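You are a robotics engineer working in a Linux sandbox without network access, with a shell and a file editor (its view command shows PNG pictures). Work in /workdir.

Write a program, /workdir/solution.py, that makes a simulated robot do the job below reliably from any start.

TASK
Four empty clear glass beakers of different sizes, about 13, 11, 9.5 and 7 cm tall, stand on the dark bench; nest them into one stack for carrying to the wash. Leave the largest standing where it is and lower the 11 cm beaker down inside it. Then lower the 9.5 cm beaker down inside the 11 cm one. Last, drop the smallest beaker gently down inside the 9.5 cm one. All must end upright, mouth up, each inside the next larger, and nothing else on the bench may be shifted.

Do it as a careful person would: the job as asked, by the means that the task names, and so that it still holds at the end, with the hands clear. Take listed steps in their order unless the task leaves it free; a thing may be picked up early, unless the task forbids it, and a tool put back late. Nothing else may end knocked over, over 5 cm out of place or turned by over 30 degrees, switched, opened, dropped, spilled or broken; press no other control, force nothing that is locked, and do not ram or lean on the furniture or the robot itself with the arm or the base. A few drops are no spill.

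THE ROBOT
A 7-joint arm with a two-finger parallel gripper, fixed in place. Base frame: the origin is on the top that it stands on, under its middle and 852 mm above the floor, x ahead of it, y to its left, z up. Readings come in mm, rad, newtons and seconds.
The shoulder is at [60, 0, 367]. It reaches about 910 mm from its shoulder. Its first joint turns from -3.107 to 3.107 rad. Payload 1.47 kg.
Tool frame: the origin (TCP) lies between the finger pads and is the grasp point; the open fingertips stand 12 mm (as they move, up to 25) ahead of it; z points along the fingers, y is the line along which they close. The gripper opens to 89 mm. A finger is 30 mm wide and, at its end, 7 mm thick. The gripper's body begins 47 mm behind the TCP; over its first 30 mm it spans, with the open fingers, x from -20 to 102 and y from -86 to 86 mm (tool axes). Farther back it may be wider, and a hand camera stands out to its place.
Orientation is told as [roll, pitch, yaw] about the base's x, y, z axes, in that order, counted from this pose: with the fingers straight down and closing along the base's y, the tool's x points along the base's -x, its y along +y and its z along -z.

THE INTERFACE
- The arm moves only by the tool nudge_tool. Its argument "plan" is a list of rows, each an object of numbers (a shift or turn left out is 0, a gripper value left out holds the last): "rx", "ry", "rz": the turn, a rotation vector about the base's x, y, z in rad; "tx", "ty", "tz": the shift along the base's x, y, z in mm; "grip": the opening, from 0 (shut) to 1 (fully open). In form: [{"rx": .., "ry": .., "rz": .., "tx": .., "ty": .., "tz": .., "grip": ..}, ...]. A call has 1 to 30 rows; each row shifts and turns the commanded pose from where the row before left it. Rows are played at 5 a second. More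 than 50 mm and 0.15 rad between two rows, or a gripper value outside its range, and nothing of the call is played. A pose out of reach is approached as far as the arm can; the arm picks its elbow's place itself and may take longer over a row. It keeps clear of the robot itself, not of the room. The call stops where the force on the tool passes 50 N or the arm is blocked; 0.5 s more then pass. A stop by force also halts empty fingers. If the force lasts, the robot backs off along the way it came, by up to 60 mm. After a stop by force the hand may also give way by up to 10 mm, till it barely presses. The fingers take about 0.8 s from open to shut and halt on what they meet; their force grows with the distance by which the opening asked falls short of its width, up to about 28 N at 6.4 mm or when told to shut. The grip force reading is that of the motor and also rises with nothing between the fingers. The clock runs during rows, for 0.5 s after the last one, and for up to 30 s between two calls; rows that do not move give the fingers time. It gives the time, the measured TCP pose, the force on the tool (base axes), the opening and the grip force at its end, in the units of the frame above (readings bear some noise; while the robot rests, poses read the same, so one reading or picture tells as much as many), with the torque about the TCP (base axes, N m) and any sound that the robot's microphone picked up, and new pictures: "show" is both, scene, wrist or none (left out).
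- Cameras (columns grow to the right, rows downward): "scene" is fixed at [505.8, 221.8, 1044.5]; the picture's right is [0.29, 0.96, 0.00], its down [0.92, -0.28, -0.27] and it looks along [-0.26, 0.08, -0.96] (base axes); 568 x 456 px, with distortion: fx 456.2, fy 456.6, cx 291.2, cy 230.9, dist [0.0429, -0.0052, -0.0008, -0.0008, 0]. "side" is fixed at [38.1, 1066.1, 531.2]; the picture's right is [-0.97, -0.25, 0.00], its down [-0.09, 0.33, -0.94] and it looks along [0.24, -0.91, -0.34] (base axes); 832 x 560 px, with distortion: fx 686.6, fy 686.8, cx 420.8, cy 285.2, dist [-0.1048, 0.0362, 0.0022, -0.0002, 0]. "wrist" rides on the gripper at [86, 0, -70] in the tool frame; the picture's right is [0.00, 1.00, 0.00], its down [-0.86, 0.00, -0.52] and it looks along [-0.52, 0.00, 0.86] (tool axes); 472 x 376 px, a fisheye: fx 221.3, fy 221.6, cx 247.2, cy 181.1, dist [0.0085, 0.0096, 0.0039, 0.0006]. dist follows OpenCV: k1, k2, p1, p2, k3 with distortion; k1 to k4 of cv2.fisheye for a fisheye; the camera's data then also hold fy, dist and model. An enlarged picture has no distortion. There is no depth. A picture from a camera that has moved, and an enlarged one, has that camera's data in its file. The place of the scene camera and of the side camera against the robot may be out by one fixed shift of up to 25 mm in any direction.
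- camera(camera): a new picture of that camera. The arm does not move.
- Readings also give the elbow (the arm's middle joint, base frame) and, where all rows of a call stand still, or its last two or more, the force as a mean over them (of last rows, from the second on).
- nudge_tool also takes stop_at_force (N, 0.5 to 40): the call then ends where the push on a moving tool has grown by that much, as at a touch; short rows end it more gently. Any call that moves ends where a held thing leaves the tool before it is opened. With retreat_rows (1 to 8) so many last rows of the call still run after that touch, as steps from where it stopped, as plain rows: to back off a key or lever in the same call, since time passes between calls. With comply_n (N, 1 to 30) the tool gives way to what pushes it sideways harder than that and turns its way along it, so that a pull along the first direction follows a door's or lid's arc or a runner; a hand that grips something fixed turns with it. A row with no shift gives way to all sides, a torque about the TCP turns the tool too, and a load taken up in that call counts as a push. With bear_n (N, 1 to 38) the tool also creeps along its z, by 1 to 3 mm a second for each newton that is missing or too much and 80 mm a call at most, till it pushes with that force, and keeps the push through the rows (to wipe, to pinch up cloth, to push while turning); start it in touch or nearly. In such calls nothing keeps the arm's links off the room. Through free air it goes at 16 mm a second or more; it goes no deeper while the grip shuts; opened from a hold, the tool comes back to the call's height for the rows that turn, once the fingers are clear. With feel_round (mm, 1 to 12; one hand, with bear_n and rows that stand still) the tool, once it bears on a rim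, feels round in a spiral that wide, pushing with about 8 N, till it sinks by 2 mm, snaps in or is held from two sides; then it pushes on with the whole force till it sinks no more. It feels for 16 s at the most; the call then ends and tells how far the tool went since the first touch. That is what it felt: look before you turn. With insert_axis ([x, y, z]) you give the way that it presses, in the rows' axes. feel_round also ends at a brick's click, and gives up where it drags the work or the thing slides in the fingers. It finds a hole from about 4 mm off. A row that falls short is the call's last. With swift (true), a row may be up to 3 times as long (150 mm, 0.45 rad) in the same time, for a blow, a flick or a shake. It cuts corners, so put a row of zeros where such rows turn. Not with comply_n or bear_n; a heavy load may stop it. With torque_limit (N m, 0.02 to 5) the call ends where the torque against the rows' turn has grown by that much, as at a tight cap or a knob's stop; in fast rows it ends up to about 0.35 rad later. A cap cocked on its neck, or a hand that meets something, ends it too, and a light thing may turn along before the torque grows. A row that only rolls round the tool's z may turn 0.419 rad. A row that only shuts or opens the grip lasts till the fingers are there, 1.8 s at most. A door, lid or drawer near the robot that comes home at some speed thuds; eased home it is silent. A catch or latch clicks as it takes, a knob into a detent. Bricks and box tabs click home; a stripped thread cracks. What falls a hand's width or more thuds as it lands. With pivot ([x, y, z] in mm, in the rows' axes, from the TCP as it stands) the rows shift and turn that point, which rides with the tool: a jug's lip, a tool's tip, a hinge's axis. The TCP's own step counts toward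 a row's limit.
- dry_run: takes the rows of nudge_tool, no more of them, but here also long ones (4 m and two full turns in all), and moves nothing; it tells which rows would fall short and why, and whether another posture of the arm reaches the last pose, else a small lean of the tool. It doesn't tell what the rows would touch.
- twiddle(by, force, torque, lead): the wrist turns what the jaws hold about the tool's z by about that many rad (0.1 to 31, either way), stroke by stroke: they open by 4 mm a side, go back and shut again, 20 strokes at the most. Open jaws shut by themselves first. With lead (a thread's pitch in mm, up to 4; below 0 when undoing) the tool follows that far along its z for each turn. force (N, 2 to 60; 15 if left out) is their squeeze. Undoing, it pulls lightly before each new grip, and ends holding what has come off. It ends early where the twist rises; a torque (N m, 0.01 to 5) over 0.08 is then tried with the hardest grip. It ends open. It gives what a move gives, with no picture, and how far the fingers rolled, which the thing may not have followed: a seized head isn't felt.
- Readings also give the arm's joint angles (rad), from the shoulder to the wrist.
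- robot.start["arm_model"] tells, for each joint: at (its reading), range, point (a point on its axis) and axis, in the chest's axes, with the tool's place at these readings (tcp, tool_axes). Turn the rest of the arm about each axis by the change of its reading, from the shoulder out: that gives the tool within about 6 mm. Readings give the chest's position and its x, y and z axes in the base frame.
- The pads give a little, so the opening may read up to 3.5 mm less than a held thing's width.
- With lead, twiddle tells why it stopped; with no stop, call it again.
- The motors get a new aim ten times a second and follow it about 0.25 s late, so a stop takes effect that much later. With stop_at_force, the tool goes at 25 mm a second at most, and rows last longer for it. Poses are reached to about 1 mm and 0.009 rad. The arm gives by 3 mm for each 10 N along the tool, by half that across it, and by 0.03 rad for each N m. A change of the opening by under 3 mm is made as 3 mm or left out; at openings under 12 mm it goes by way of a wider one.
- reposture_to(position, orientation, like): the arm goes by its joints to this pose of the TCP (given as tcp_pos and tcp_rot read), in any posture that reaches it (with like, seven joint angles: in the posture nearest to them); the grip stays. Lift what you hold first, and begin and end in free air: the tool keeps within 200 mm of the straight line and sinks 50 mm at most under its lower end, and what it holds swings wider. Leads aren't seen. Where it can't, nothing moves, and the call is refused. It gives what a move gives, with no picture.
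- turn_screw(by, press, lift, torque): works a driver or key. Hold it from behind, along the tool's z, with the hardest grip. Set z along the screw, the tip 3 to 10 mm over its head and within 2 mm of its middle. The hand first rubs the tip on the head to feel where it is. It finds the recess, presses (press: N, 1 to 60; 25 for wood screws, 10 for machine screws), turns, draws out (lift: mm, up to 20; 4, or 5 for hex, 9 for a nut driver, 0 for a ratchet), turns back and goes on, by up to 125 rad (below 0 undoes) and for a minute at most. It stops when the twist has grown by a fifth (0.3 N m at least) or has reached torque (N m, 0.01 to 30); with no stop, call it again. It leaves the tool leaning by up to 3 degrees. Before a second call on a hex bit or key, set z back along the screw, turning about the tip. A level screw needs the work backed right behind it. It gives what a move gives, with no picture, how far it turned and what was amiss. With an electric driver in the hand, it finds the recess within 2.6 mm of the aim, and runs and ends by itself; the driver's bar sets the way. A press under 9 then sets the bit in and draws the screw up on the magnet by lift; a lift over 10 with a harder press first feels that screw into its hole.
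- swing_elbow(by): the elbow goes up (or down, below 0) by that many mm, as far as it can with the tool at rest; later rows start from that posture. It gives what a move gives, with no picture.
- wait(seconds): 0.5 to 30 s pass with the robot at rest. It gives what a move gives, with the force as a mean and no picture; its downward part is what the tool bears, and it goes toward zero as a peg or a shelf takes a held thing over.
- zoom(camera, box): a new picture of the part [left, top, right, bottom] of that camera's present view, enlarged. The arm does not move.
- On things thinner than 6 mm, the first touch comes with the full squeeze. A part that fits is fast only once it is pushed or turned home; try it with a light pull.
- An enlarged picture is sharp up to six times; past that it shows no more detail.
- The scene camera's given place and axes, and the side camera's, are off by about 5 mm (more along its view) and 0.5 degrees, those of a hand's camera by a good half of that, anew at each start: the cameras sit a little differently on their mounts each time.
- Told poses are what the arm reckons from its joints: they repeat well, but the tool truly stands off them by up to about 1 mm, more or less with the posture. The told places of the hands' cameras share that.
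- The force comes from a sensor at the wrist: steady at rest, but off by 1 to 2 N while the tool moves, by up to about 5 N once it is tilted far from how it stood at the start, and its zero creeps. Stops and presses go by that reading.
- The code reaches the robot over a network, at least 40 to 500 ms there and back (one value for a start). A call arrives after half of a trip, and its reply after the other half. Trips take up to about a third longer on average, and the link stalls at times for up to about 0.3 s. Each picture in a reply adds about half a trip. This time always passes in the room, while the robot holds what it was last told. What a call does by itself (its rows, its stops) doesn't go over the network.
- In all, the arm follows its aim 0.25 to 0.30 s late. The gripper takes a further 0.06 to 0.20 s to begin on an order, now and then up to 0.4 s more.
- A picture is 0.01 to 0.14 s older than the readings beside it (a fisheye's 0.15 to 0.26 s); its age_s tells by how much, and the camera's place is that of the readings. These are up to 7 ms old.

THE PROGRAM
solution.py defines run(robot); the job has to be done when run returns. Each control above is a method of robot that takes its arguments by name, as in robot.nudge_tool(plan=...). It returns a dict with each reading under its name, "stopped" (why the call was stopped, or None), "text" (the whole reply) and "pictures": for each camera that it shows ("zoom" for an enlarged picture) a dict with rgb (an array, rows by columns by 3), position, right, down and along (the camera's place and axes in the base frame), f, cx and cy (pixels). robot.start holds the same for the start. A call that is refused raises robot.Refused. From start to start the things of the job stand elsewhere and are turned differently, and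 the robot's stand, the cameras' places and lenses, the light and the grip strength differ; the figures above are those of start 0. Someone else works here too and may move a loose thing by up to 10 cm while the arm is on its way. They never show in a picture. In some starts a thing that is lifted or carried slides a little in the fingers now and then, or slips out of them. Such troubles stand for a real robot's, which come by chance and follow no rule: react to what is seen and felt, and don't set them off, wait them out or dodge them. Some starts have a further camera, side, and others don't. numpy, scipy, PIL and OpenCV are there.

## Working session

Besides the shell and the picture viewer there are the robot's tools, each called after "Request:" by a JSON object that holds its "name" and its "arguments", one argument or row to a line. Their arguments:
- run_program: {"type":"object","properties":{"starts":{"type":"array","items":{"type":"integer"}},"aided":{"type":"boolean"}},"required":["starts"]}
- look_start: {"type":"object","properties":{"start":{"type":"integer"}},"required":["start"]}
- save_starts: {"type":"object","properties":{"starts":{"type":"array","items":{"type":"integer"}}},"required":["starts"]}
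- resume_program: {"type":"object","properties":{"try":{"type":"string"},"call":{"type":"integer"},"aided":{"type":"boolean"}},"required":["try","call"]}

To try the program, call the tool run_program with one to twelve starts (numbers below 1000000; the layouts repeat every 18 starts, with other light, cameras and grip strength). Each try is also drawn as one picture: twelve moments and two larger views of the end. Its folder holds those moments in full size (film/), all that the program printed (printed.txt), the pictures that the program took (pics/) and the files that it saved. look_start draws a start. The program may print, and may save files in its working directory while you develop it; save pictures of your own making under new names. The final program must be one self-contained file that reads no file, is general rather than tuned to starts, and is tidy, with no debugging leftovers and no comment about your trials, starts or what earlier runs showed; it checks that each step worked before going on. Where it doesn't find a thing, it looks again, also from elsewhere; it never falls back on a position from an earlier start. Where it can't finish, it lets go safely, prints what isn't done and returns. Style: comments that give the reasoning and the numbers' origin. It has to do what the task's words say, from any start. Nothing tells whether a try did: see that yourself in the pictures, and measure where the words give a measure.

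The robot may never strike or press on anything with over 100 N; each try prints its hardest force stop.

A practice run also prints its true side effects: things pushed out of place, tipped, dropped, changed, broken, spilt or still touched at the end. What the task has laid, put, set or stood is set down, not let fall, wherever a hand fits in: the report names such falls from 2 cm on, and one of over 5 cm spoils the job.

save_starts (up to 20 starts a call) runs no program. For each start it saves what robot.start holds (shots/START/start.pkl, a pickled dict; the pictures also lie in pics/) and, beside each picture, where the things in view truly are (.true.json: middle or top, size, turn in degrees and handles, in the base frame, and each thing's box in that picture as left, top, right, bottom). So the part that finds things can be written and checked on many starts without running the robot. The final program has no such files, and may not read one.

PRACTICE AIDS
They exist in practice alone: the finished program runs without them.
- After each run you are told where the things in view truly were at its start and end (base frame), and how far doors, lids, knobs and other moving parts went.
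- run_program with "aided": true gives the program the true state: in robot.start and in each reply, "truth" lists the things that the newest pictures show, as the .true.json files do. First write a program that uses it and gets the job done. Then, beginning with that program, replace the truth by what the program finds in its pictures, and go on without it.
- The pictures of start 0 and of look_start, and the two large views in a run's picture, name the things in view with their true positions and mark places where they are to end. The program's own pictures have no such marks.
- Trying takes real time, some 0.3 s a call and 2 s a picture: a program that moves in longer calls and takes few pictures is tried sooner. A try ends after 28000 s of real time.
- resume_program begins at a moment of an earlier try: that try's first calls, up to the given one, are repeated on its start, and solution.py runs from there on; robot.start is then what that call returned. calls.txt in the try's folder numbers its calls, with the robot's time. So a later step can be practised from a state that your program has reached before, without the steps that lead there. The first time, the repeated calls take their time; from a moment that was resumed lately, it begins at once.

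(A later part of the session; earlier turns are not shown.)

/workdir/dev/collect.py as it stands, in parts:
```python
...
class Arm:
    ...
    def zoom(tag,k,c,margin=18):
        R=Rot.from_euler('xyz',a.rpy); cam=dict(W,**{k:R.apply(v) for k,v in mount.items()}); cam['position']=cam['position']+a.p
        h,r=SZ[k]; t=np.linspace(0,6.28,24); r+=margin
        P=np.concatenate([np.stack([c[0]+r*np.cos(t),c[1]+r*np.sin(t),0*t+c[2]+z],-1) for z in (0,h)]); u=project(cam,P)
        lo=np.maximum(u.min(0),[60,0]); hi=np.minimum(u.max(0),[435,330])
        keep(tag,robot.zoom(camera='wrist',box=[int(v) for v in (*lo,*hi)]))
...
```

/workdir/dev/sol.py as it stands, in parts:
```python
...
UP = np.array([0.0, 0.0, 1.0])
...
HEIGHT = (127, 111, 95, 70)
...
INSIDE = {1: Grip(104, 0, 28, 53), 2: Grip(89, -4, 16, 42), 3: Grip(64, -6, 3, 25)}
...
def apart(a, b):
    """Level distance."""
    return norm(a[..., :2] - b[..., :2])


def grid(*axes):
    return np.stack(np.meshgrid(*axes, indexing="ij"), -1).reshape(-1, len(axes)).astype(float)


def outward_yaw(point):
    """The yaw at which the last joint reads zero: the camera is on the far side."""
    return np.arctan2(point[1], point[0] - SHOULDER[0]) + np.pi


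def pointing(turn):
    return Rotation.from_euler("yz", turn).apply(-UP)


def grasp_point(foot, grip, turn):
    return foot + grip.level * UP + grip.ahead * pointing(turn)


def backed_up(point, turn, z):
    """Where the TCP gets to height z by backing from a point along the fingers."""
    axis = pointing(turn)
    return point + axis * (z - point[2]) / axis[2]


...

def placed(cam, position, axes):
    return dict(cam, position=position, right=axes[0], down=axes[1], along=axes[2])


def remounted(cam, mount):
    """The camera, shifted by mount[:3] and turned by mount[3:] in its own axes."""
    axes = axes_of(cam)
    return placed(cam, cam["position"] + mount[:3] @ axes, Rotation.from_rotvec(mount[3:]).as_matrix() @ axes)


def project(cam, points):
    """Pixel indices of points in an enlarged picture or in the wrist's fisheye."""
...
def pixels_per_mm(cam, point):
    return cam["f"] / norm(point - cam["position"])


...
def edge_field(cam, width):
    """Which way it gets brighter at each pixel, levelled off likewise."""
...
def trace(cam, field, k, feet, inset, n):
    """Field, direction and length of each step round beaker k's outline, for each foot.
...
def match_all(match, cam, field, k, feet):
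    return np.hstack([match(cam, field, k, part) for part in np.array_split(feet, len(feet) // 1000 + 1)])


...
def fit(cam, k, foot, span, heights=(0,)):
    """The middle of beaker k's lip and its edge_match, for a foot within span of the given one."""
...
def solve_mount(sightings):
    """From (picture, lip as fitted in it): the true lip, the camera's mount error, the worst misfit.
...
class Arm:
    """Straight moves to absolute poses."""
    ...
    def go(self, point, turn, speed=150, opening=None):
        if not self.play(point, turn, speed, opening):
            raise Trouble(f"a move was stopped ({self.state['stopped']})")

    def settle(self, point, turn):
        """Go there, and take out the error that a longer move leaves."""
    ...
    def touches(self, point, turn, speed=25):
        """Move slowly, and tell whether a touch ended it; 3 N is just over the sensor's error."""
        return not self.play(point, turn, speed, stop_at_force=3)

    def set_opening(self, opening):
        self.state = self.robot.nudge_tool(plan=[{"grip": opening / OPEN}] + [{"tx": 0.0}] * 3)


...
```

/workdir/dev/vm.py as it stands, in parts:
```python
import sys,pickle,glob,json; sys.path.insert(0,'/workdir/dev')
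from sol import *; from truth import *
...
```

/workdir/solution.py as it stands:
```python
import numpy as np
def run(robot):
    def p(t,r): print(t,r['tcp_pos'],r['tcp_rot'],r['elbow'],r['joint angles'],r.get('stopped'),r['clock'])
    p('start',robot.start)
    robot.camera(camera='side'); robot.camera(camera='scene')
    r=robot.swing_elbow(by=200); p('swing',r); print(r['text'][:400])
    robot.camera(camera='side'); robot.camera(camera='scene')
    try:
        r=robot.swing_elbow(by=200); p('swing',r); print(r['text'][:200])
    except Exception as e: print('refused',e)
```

View /tmp/a.png

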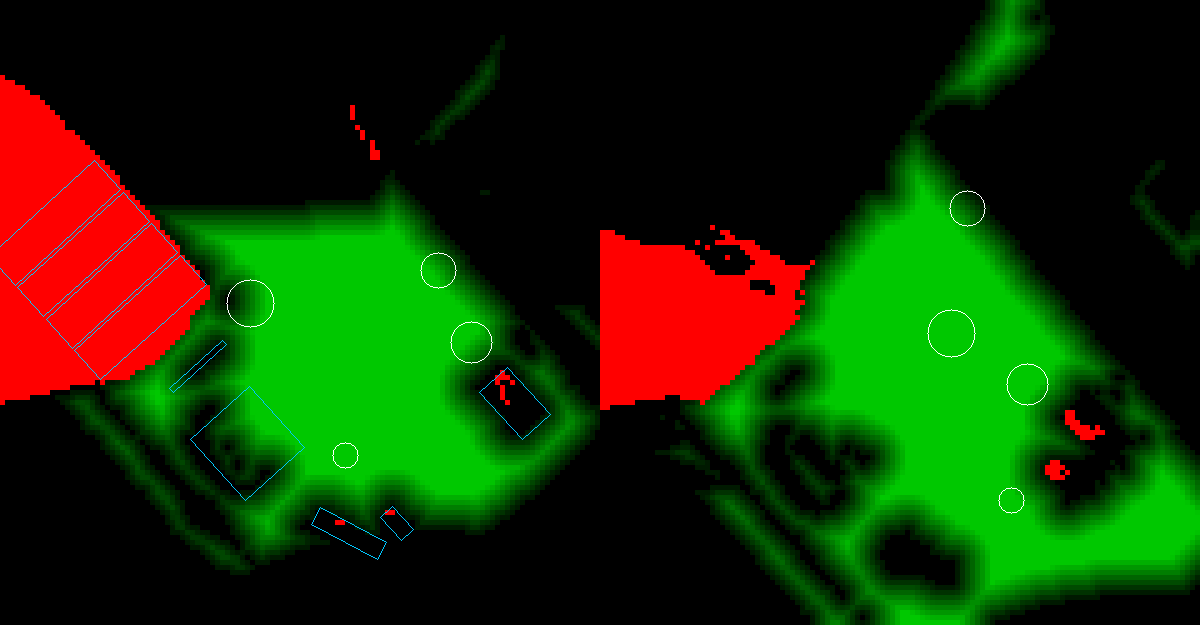

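```bash
cd /workdir; cat > dev/exp1.py <<'E'


def run(robot):
    a=Arm(robot); B={}
    def note(r):
        for t in r['truth']:
            if 'beaker' in t['name'] and 'centre' in t:
                B[{127:0,111:1,95:2,70:3}[int(t['size'][2])]]=np.array([*t['centre'][:2],t['foot_top_z'][0],t['tilt']])
    note(robot.start); z0=B[3][2]
    a.go(np.r_[B[3][:2],340],[0,outward_yaw(B[3])-.3])
    for k,lev,cmd,lean in [(3,64,25,0),(3,64,29,0),(3,64,36,0),(3,64,25,8),(3,64,29,8),(3,64,29,-8),(3,61,29,0),(3,61,29,8),(2,89,42,0),(2,89,46,0),(2,89,46,12),(2,86,46,12),(1,104,53,12),(1,104,57,12),(1,104,57,-8)]:
        g=INSIDE[k]._replace(level=lev); c=np.r_[B[k][:2],z0]; t=np.array([np.radians(lean),outward_yaw(c)-.3]); G=grasp_point(c,g,t)
        a.go(backed_up(G,t,180),t,opening=g.free); a.settle(G-50*pointing(t),t); s=a.touches(G,t); t0=a.state['clock']; a.set_opening(cmd); w=[a.state['width']]; dt=a.state['clock']-t0
        a.go(G+15*UP,t); note(robot.camera(camera='wrist')); b0=np.r_[B[k][:3]-c-(a.point-G),B[k][3]]
        for i in range(3):
            a.state=robot.nudge_tool(plan=[dict(tz=20)]*2+[dict(tx=20),dict(ty=20),dict(tx=-20),dict(ty=-20)]+[dict(tz=-20)]*2+[dict(tx=0)]*18); w.append(a.state['width'])
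        note(robot.camera(camera='wrist')); b1=np.r_[B[k][:3]-c-(a.point-G),B[k][3]]
        print(k,lev,cmd,lean,s,round(dt,1),w,b0.round(1),b1.round(1))
        a.touches(G,t,10); a.set_opening(g.free); a.go(backed_up(G,t,180),t); note(robot.camera(camera='wrist'))
        if B[k][3]>10: break
E
cat dev/sol.py dev/exp1.py > solution.py
```

```text
(no output)
```

Request:
{"name": "run_program", "arguments": {
  "starts": [16,2],
  "aided": true
}}

```text
start 16: the program ran to its end; ended at 380 s after 166 calls; force stops 0; side effects: dirty beaker tipped; picture: runs/014_start16/film.png
truly, at the start (base frame, mm): glass beaker middle [542.0, 285.0, 49.0], turned -162.0 degrees; beaker top [319.0, 304.0, -3.0], turned -143.0 degrees; dirty glass beaker middle [364.0, 126.0, 41.0], turned 154.0 degrees; beaker top [542.0, 285.0, -3.0], turned -162.0 degrees; glass beaker middle [494.0, 387.0, 28.0], turned -29.0 degrees; dirty beaker top [364.0, 126.0, -3.0], turned 154.0 degrees; ring binder middle [446.0, -108.0, 152.0], turned -135.0 degrees; ring binder middle [386.0, -168.0, 152.0], turned -135.0 degrees; pen middle [538.0, 12.0, -2.0], turned -45.0 degrees; tip box middle [631.0, 78.0, 675.0], turned -136.0 degrees; ring binder middle [325.0, -228.0, 152.0], turned -135.0 degrees; safety goggles middle [687.0, 118.0, 31.0], turned -135.0 degrees; media bottle middle [513.0, -36.0, 733.0], turned -143.0 degrees; glass beaker middle [319.0, 304.0, 57.0], turned -143.0 degrees; media bottle middle [434.0, -117.0, 733.0], turned -155.0 degrees; tip box middle [734.0, 182.0, 675.0], turned -138.0 degrees
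truly, at the end (base frame, mm): glass beaker middle [542.0, 285.0, 49.0], turned -162.0 degrees; beaker top [319.0, 304.0, -3.0], turned -143.0 degrees; dirty glass beaker middle [289.0, 69.0, 28.0], turned 120.0 degrees; beaker top [542.0, 285.0, -3.0], turned -162.0 degrees; glass beaker middle [484.0, 383.0, 28.0], turned -32.0 degrees; dirty beaker top [327.0, 91.0, 28.0], turned 120.0 degrees; glass beaker middle [319.0, 304.0, 57.0], turned -143.0 degrees; ring binder middle [446.0, -109.0, 152.0], turned -135.0 degrees; pen middle [538.0, 12.0, -2.0], turned -45.0 degrees; ring binder middle [386.0, -168.0, 152.0], turned -135.0 degrees; ring binder middle [325.0, -228.0, 152.0], turned -135.0 degrees; safety goggles middle [687.0, 118.0, 31.0], turned -135.0 degrees; sixth assay bench cabinet top drawer middle [229.0, 181.0, -210.0], slid to 0.0 (shut 0.0, open 430.0); ring binder middle [265.0, -288.0, 152.0], turned -135.0 degrees
truly, parts that move: stapler arm turns from 0 (shut) to 9 (open) degrees: -0 at the start, -0 to -0 on the way, -0 at the end; sixth assay bench cabinet top drawer slides from 0 (shut) to 430 (open) mm: 0 at the start, 0 to 0 on the way, 0 at the end
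3 64 25 0 False 2.0 [22.8, 23.2, 23.2, 23.2] [-0.2 -0.4 -1.   1. ] [-0.7 -0.2 -0.7  1. ]
3 64 29 0 False 1.9 [27.2, 27.2, 27.2, 27.2] [-2.  -0.3 -2.5  2. ] [-1.7 -0.8 -2.6  2. ]
3 64 36 0 False 2.2 [32.8, 35.2, 35.2, 35.2] [-2.4 -1.9 -2.5  3. ] [-1.9 -1.7 -3.   3. ]
3 64 25 8 False 2.0 [22.4, 22.8, 22.8, 22.8] [-1.9 -0.8 -2.4  3. ] [-1.6 -0.7 -2.5  3. ]
3 64 29 8 False 2.0 [26.4, 27.2, 27.2, 27.2] [-1.5 -1.5 -2.2  2. ] [-1.9 -0.7 -1.9  2. ]
3 64 29 -8 False 2.2 [26.0, 26.4, 26.4, 26.4] [ 1.5 -0.3 -1.9  3. ] [ 1.6 -0.1 -1.8  3. ]
3 61 29 0 False 6.1 [22.8, 24.4, 24.4, 24.4] [-2.4 -1.4 -1.9  4. ] [-2.6 -1.6 -1.6  4. ]
3 61 29 8 False 6.2 [21.2, 23.2, 23.2, 23.6] [-2.4 -1.6 -2.   4. ] [-2.6 -1.7 -2.6  4. ]
2 89 42 0 False 1.8 [39.2, 39.6, 39.6, 39.6] [0.5 0.8 0.9 1. ] [0.3 0.5 0.8 1. ]
2 89 46 0 False 2.0 [44.0, 44.0, 44.0, 44.0] [-0.1 -0.2  0.5  1. ] [ 0.1 -0.2  0.6  1. ]
2 89 46 12 False 2.0 [44.8, 46.0, 46.0, 46.0] [ -2.   -5.9 -13.5   5. ] [-75.1 -54.4 -27.9  90. ]

start 2: the program ran to its end; ended at 541 s after 223 calls; force stops 0; side effects: none; picture: runs/014_start2/film.png
truly, at the start (base frame, mm): glass beaker middle [387.0, 497.0, 46.0], turned -142.0 degrees; beaker top [385.0, 189.0, -6.0], turned -42.0 degrees; dirty glass beaker middle [289.0, 389.0, 38.0], turned -22.0 degrees; beaker top [387.0, 497.0, -6.0], turned -142.0 degrees; glass beaker middle [502.0, 294.0, 25.0], turned 13.0 degrees; dirty beaker top [289.0, 389.0, -6.0], turned -22.0 degrees; ring binder middle [372.0, -143.0, 149.0], turned -138.0 degrees; glass beaker middle [385.0, 189.0, 54.0], turned -42.0 degrees; ring binder middle [309.0, -200.0, 149.0], turned -138.0 degrees; pen middle [470.0, -28.0, -5.0], turned -48.0 degrees; safety goggles middle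 [624.0, 70.0, 28.0], turned -138.0 degrees
truly, at the end (base frame, mm): glass beaker middle [388.0, 498.0, 46.0], turned -142.0 degrees; beaker top [385.0, 189.0, -6.0], turned -42.0 degrees; dirty glass beaker middle [285.0, 391.0, 38.0], turned -27.0 degrees; beaker top [388.0, 498.0, -6.0], turned -142.0 degrees; glass beaker middle [508.0, 298.0, 25.0], turned 22.0 degrees; dirty beaker top [285.0, 391.0, -6.0], turned -27.0 degrees; batch card middle [545.0, 605.0, -9.0], turned -138.0 degrees; rubber stamp middle [640.0, 462.0, 29.0], turned -138.0 degrees; glass beaker middle [385.0, 189.0, 54.0], turned -42.0 degrees
truly, parts that move: stapler arm turns from 0 (shut) to 9 (open) degrees: -0 at the start, -0 to -0 on the way, -0 at the end; sixth assay bench cabinet top drawer slides from 0 (shut) to 430 (open) mm: 0 at the start, 0 to 0 on the way, 0 at the end
3 64 25 0 False 3.2 [21.2, 21.6, 21.6, 22.0] [-0.2  0.3  1.2  1. ] [-0.5  0.3  0.3  1. ]
3 64 29 0 False 2.0 [26.4, 26.4, 26.4, 26.4] [0.3 0.  1.1 1. ] [-0.5  0.8  1.   1. ]
3 64 36 0 False 2.3 [34.0, 34.0, 34.0, 34.0] [-0.2 -0.3  1.9  0. ] [-0.1  0.   0.9  0. ]
3 64 25 8 False 1.8 [22.0, 22.4, 22.4, 22.4] [ 1.5  1.2 -0.9  4. ] [ 1.5  0.8 -1.8  5. ]
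3 64 29 8 False 2.2 [26.0, 26.8, 27.2, 27.2] [ 0.4  0.9 -1.8  3. ] [ 1.1  1.9 -2.2  4. ]
3 64 29 -8 False 2.0 [26.8, 27.2, 27.2, 27.2] [-0.7 -0.2 -1.3  3. ] [-1.1 -0.3 -1.4  3. ]
3 61 29 0 False 6.3 [20.4, 21.2, 21.6, 22.0] [-0.6 -0.5  0.7  0. ] [ 0.2 -0.3  0.2  0. ]
3 61 29 8 False 6.3 [22.0, 22.8, 23.2, 23.6] [ 1.3  0.8 -0.9  4. ] [ 3.2 -0.6 -3.   8. ]
2 89 42 0 False 2.0 [39.2, 39.6, 39.6, 39.6] [0.1 1.1 0.7 1. ] [-0.3  0.5  0.9  0. ]
2 89 46 0 False 2.2 [42.8, 43.2, 43.2, 43.2] [-0.9 -0.8  0.9  0. ] [-0.9 -0.8  0.9  0. ]
2 89 46 12 False 2.2 [43.2, 42.8, 42.8, 42.8] [-2.   0.5  0.6  0. ] [-1.8  0.4  1.   0. ]
2 86 46 12 False 6.2 [36.9, 36.9, 36.9, 37.2] [-1.2  0.5  0.2  0. ] [-0.5  0.1  1.1  0. ]
1 104 53 12 False 6.2 [48.4, 48.4, 48.4, 48.4] [-0.2  0.3  0.   0. ] [0.5 0.  0.1 0. ]
1 104 57 12 False 6.3 [50.4, 50.4, 50.4, 50.4] [-0.4  0.6  0.8  1. ] [-0.2  0.   0.6  1. ]
1 104 57 -8 False 6.2 [49.6, 49.6, 49.6, 49.6] [ 0.  -0.5  0.4  0. ] [ 0.1 -0.6 -0.1  0. ]
```

```bash
cd /workdir; cat > dev/t3.py <<'E'
import sys,glob,pickle,time; sys.path.insert(0,'/workdir/dev')
from sol import *
np.set_printoptions(precision=1,suppress=True,linewidth=220)
def part(idx):
    def m(cam,field,k,feet):
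        f,d,length=(p[:,idx] for p in trace(cam,field,k,feet,0,12))
        return np.average(f[...,0]*d[...,1]-f[...,1]*d[...,0],1,length)
    return m
footm=part(np.r_[96:101,139:164,220:240]); lipm=part(np.r_[0:16,80:96])
for f in sorted(glob.glob('/workdir/runs/008*/out.pkl')):
    o,_=pickle.load(open(f,'rb')); cal=[p for p in o if p['tag'].startswith('cal')]; k=int(cal[0]['tag'][-1])
    lip,m,e=solve_mount([(p,fit(p,k,p['B'][k][:3]+[5,-4,3],20,(-6,0,6))[0]) for p in cal])
    out=[]
    for p in o:
        t=p['tag']; B=p['B']
        if t[:-1] in('held','over','src'):
            k=int(t[-1]); dep,tip={1:(29,22),2:(24,23),3:(18,24.5)}[k]; h=HEIGHT[k]
            R=Rotation.from_euler('xyz',p['rpy']); top=p['tcp']-R.apply([0,0,-1])*(.75*dep-tip)+dep/4*UP
            cam=remounted(p,m); F=edge_field(cam,.6*pixels_per_mm(cam,top-h*UP))
            g=np.arange(-18,18.1,.6); off=grid(g,g,[0]); s=match_all(footm,cam,F,k,top-h*UP+off); i=s.argmax()
            g=np.arange(-4,4.1,.5); o2=grid(g,g,[0]); s2=match_all(lipm,cam,F,k,top-h*UP+o2)
            Y=Rotation.from_euler('z',-p['rpy'][2])
            out.append(f"{t} {Y.apply(off[i])[:2] if t[0]!='s' else ''} {s[i]*100:.0f} L{s2.max()*100:.0f}"+(f" T{Y.apply(B[k][:3]+h*UP-top)}{B[k][4]:.0f}\n" if t[0]=='o' else ''))
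    print(f[-15:-8]); print('',*out)
E
python dev/t3.py
```

```text
_start1
 src1  42 L16 held1 [-1.7  0.8] 60 L50 over1 [-12.3   1.3] 57 L72 T[-0.7  0.2 -0.5]0
 src2  45 L18 held2 [ 1.8 -0.5] 87 L53 over2 [-15.6   0.4] 73 L66 T[ 1.1 -1.1 -1.8]1
 src3  57 L12 held3 [0.8 0.2] 73 L86 over3 [-17.9   1.1] 51 L88 T[ 1.3  0.3 -1.2]0

start10
 src1  40 L15 held1 [0.9 0.8] 46 L77 over1 [-10.8  -0.4] 57 L81 T[ 0.1 -0.6 -0.5]0
 src2  59 L12 held2 [0.9 1.7] 51 L54 over2 [-15.6  -0.6] 82 L46 T[ 0.5  0.6 -0.9]0
 src3  43 L0 held3 [ 0.1 -1.2] 59 L73 over3 [ 0.  -0.6] 84 L65 T[ 0.2 -0.7  0.2]0

start14
 src1  43 L10 held1 [ 0.1 -1.3] 55 L54 over1 [-14.    0.9] 66 L62 T[ 0.1 -0.5  0.5]0
 src2  46 L17 held2 [ 0.2 -0.8] 61 L55 over2 [-15.7   0.4] 72 L71 T[-0.1 -0.7 -1.3]1
 src3  53 L9 held3 [0.6 0.1] 58 L65 over3 [1.  0.9] 63 L57 T[ 0.6  0.5 -0.1]2

start16
 src1  40 L13 held1 [-1.2  0.5] 38 L48 over1 [-13.1  -0.2] 57 L39 T[-0.7 -0.4  0.2]0
 src2  45 L18 held2 [-0.5 -0.7] 57 L51 over2 [-16.3  -0.6] 77 L51 T[ 0.7 -0.2  0.3]1
 src3  41 L2 held3 [-17.6   4. ] 12 L31 over3 [-18.3   1.3] 17 L31 T[-221.6  111.1 -154.7]89
 src3  33 L0
start17
 src1  38 L22 held1 [0.6 0.6] 51 L52 over1 [-13.7   0.8] 61 L57 T[-0.1 -0.1 -1.2]1
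 src2  50 L14 held2 [-1.8 -0.6] 38 L70 over2 [-15.4   0.6] 69 L63 T[-0.2  0.1 -1. ]0
 src3  62 L14
_start2
 src1  32 L12 held1 [-0.3  0.8] 43 L43 over1 [-12.1   0.3] 53 L36 T[ 0.3  0.5 -0.9]1
 src2  40 L18 held2 [-0.5  0.3] 62 L43 over2 [-15.    0.2] 59 L49 T[ 0.1  0.3 -0.9]1
 src3  41 L4 held3 [ 1.2 -0.6] 62 L51 over3 [1.2 0.1] 62 L47 T[ 0.5  0.1 -0.5]1

_start3
 src1  34 L15 held1 [-0.3  2.1] 34 L68 over1 [-11.3   1.8] 45 L72 T[-0.3 -0.4 -0.5]0
 src2  45 L17 held2 [0.1 1.8] 34 L65 over2 [-16.4   0.3] 75 L54 T[ 0.3 -0.1 -0.1]1
 src3  43 L9 held3 [0.6 0.2] 60 L78 over3 [1.3 0.4] 71 L68 T[1.  0.1 1.4]0

_start5
 src1  43 L16 held1 [-2.2  1.1] 56 L47 over1 [-1.   0.6] 72 L46 T[-0.2  0.2 -0.5]1
 src2  47 L20 held2 [-0.6  0. ] 83 L54 over2 [-16.9   0.4] 81 L48 T[ 0.2  0.4 -0.5]1
 src3  50 L8 held3 [-0.6 -0.1] 56 L55 over3 [-0.2  0.8] 69 L47 T[ 0.3  0.3 -0.7]1

_start8
 src1  33 L28 held1 [-0.8 -0.2] 73 L47 over1 [ 0. -0.] 70 L46 T[ 0.   0.4 -0.8]0
 src2  46 L22 held2 [-0.3 -1.3] 80 L57 over2 [-15.4   0. ] 70 L41 T[ 1.  -0.8 -0.3]0
 src3  42 L16 held3 [0.3 0.8] 87 L62 over3 [0.4 1.1] 50 L53 T[ 0.1  0.8 -1. ]1
```

```bash
cd /workdir; cat > dev/ld.py <<'E'
import sys,glob,json,pickle; sys.path.insert(0,'/workdir/dev')
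from sol import *
def load(f):
    c=json.load(open(f.replace('.png','.json'))); c={k:np.array(v) if isinstance(v,list) else v for k,v in c.items()}; c['rgb']=cv2.imread(f)[...,::-1].copy(); return c
E
python - <<'E'
import sys; sys.path.insert(0,'/workdir/dev')
from ld import *
np.set_printoptions(precision=2,suppress=True,linewidth=220)
f=sorted(glob.glob('/workdir/runs/012_start4/pics/*zoom.png'))[10]; cam=load(f)
lip,s=fit(cam,0,np.array([411.2,294.3,-5]),20,(-10,0,10)); print(lip,s,cam['position'],apart(lip,cam['position']))
F=edge_field(cam,.4*pixels_per_mm(cam,lip)); ff,d,L=trace(cam,F,0,lip-127*UP,0,12); sc=(ff[...,0]*d[...,1]-ff[...,1]*d[...,0])[0]
print(sc.reshape(-1,12).mean(1),L.reshape(-1,12).sum(1))
a=cam['rgb'][...,::-1].astype(np.float32); a=np.clip((a-np.median(a))*5+110,0,255).astype(np.uint8); a=cv2.resize(a,None,fx=2,fy=2,interpolation=cv2.INTER_CUBIC)
t=np.linspace(0,6.28,30)
for u in project(cam,lip+48.7*np.c_[np.cos(t),np.sin(t),0*t]): cv2.circle(a,tuple((u*2+1).astype(int)),1,(0,0,255),-1)
cv2.imwrite('/tmp/a.png',a[180:820,150:830])
E
```

```text
[411.64 297.84 122.36] 0.21930691599845886 [377.5 318.7 276.1] 40.00956557967271
[-0.1   0.54  0.63  0.71 -0.03 -0.07  0.12  0.03  0.    0.    0.    0.   -0.01 -0.19 -0.57  0.02 -0.33 -0.04 -0.05 -0.27] [122.64 115.07 109.22 107.62 108.21 110.65 116.6  123.34   0.     0.     0.     0.    64.91  63.2   61.27  60.35  60.62  61.81  63.56  65.  ]
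```

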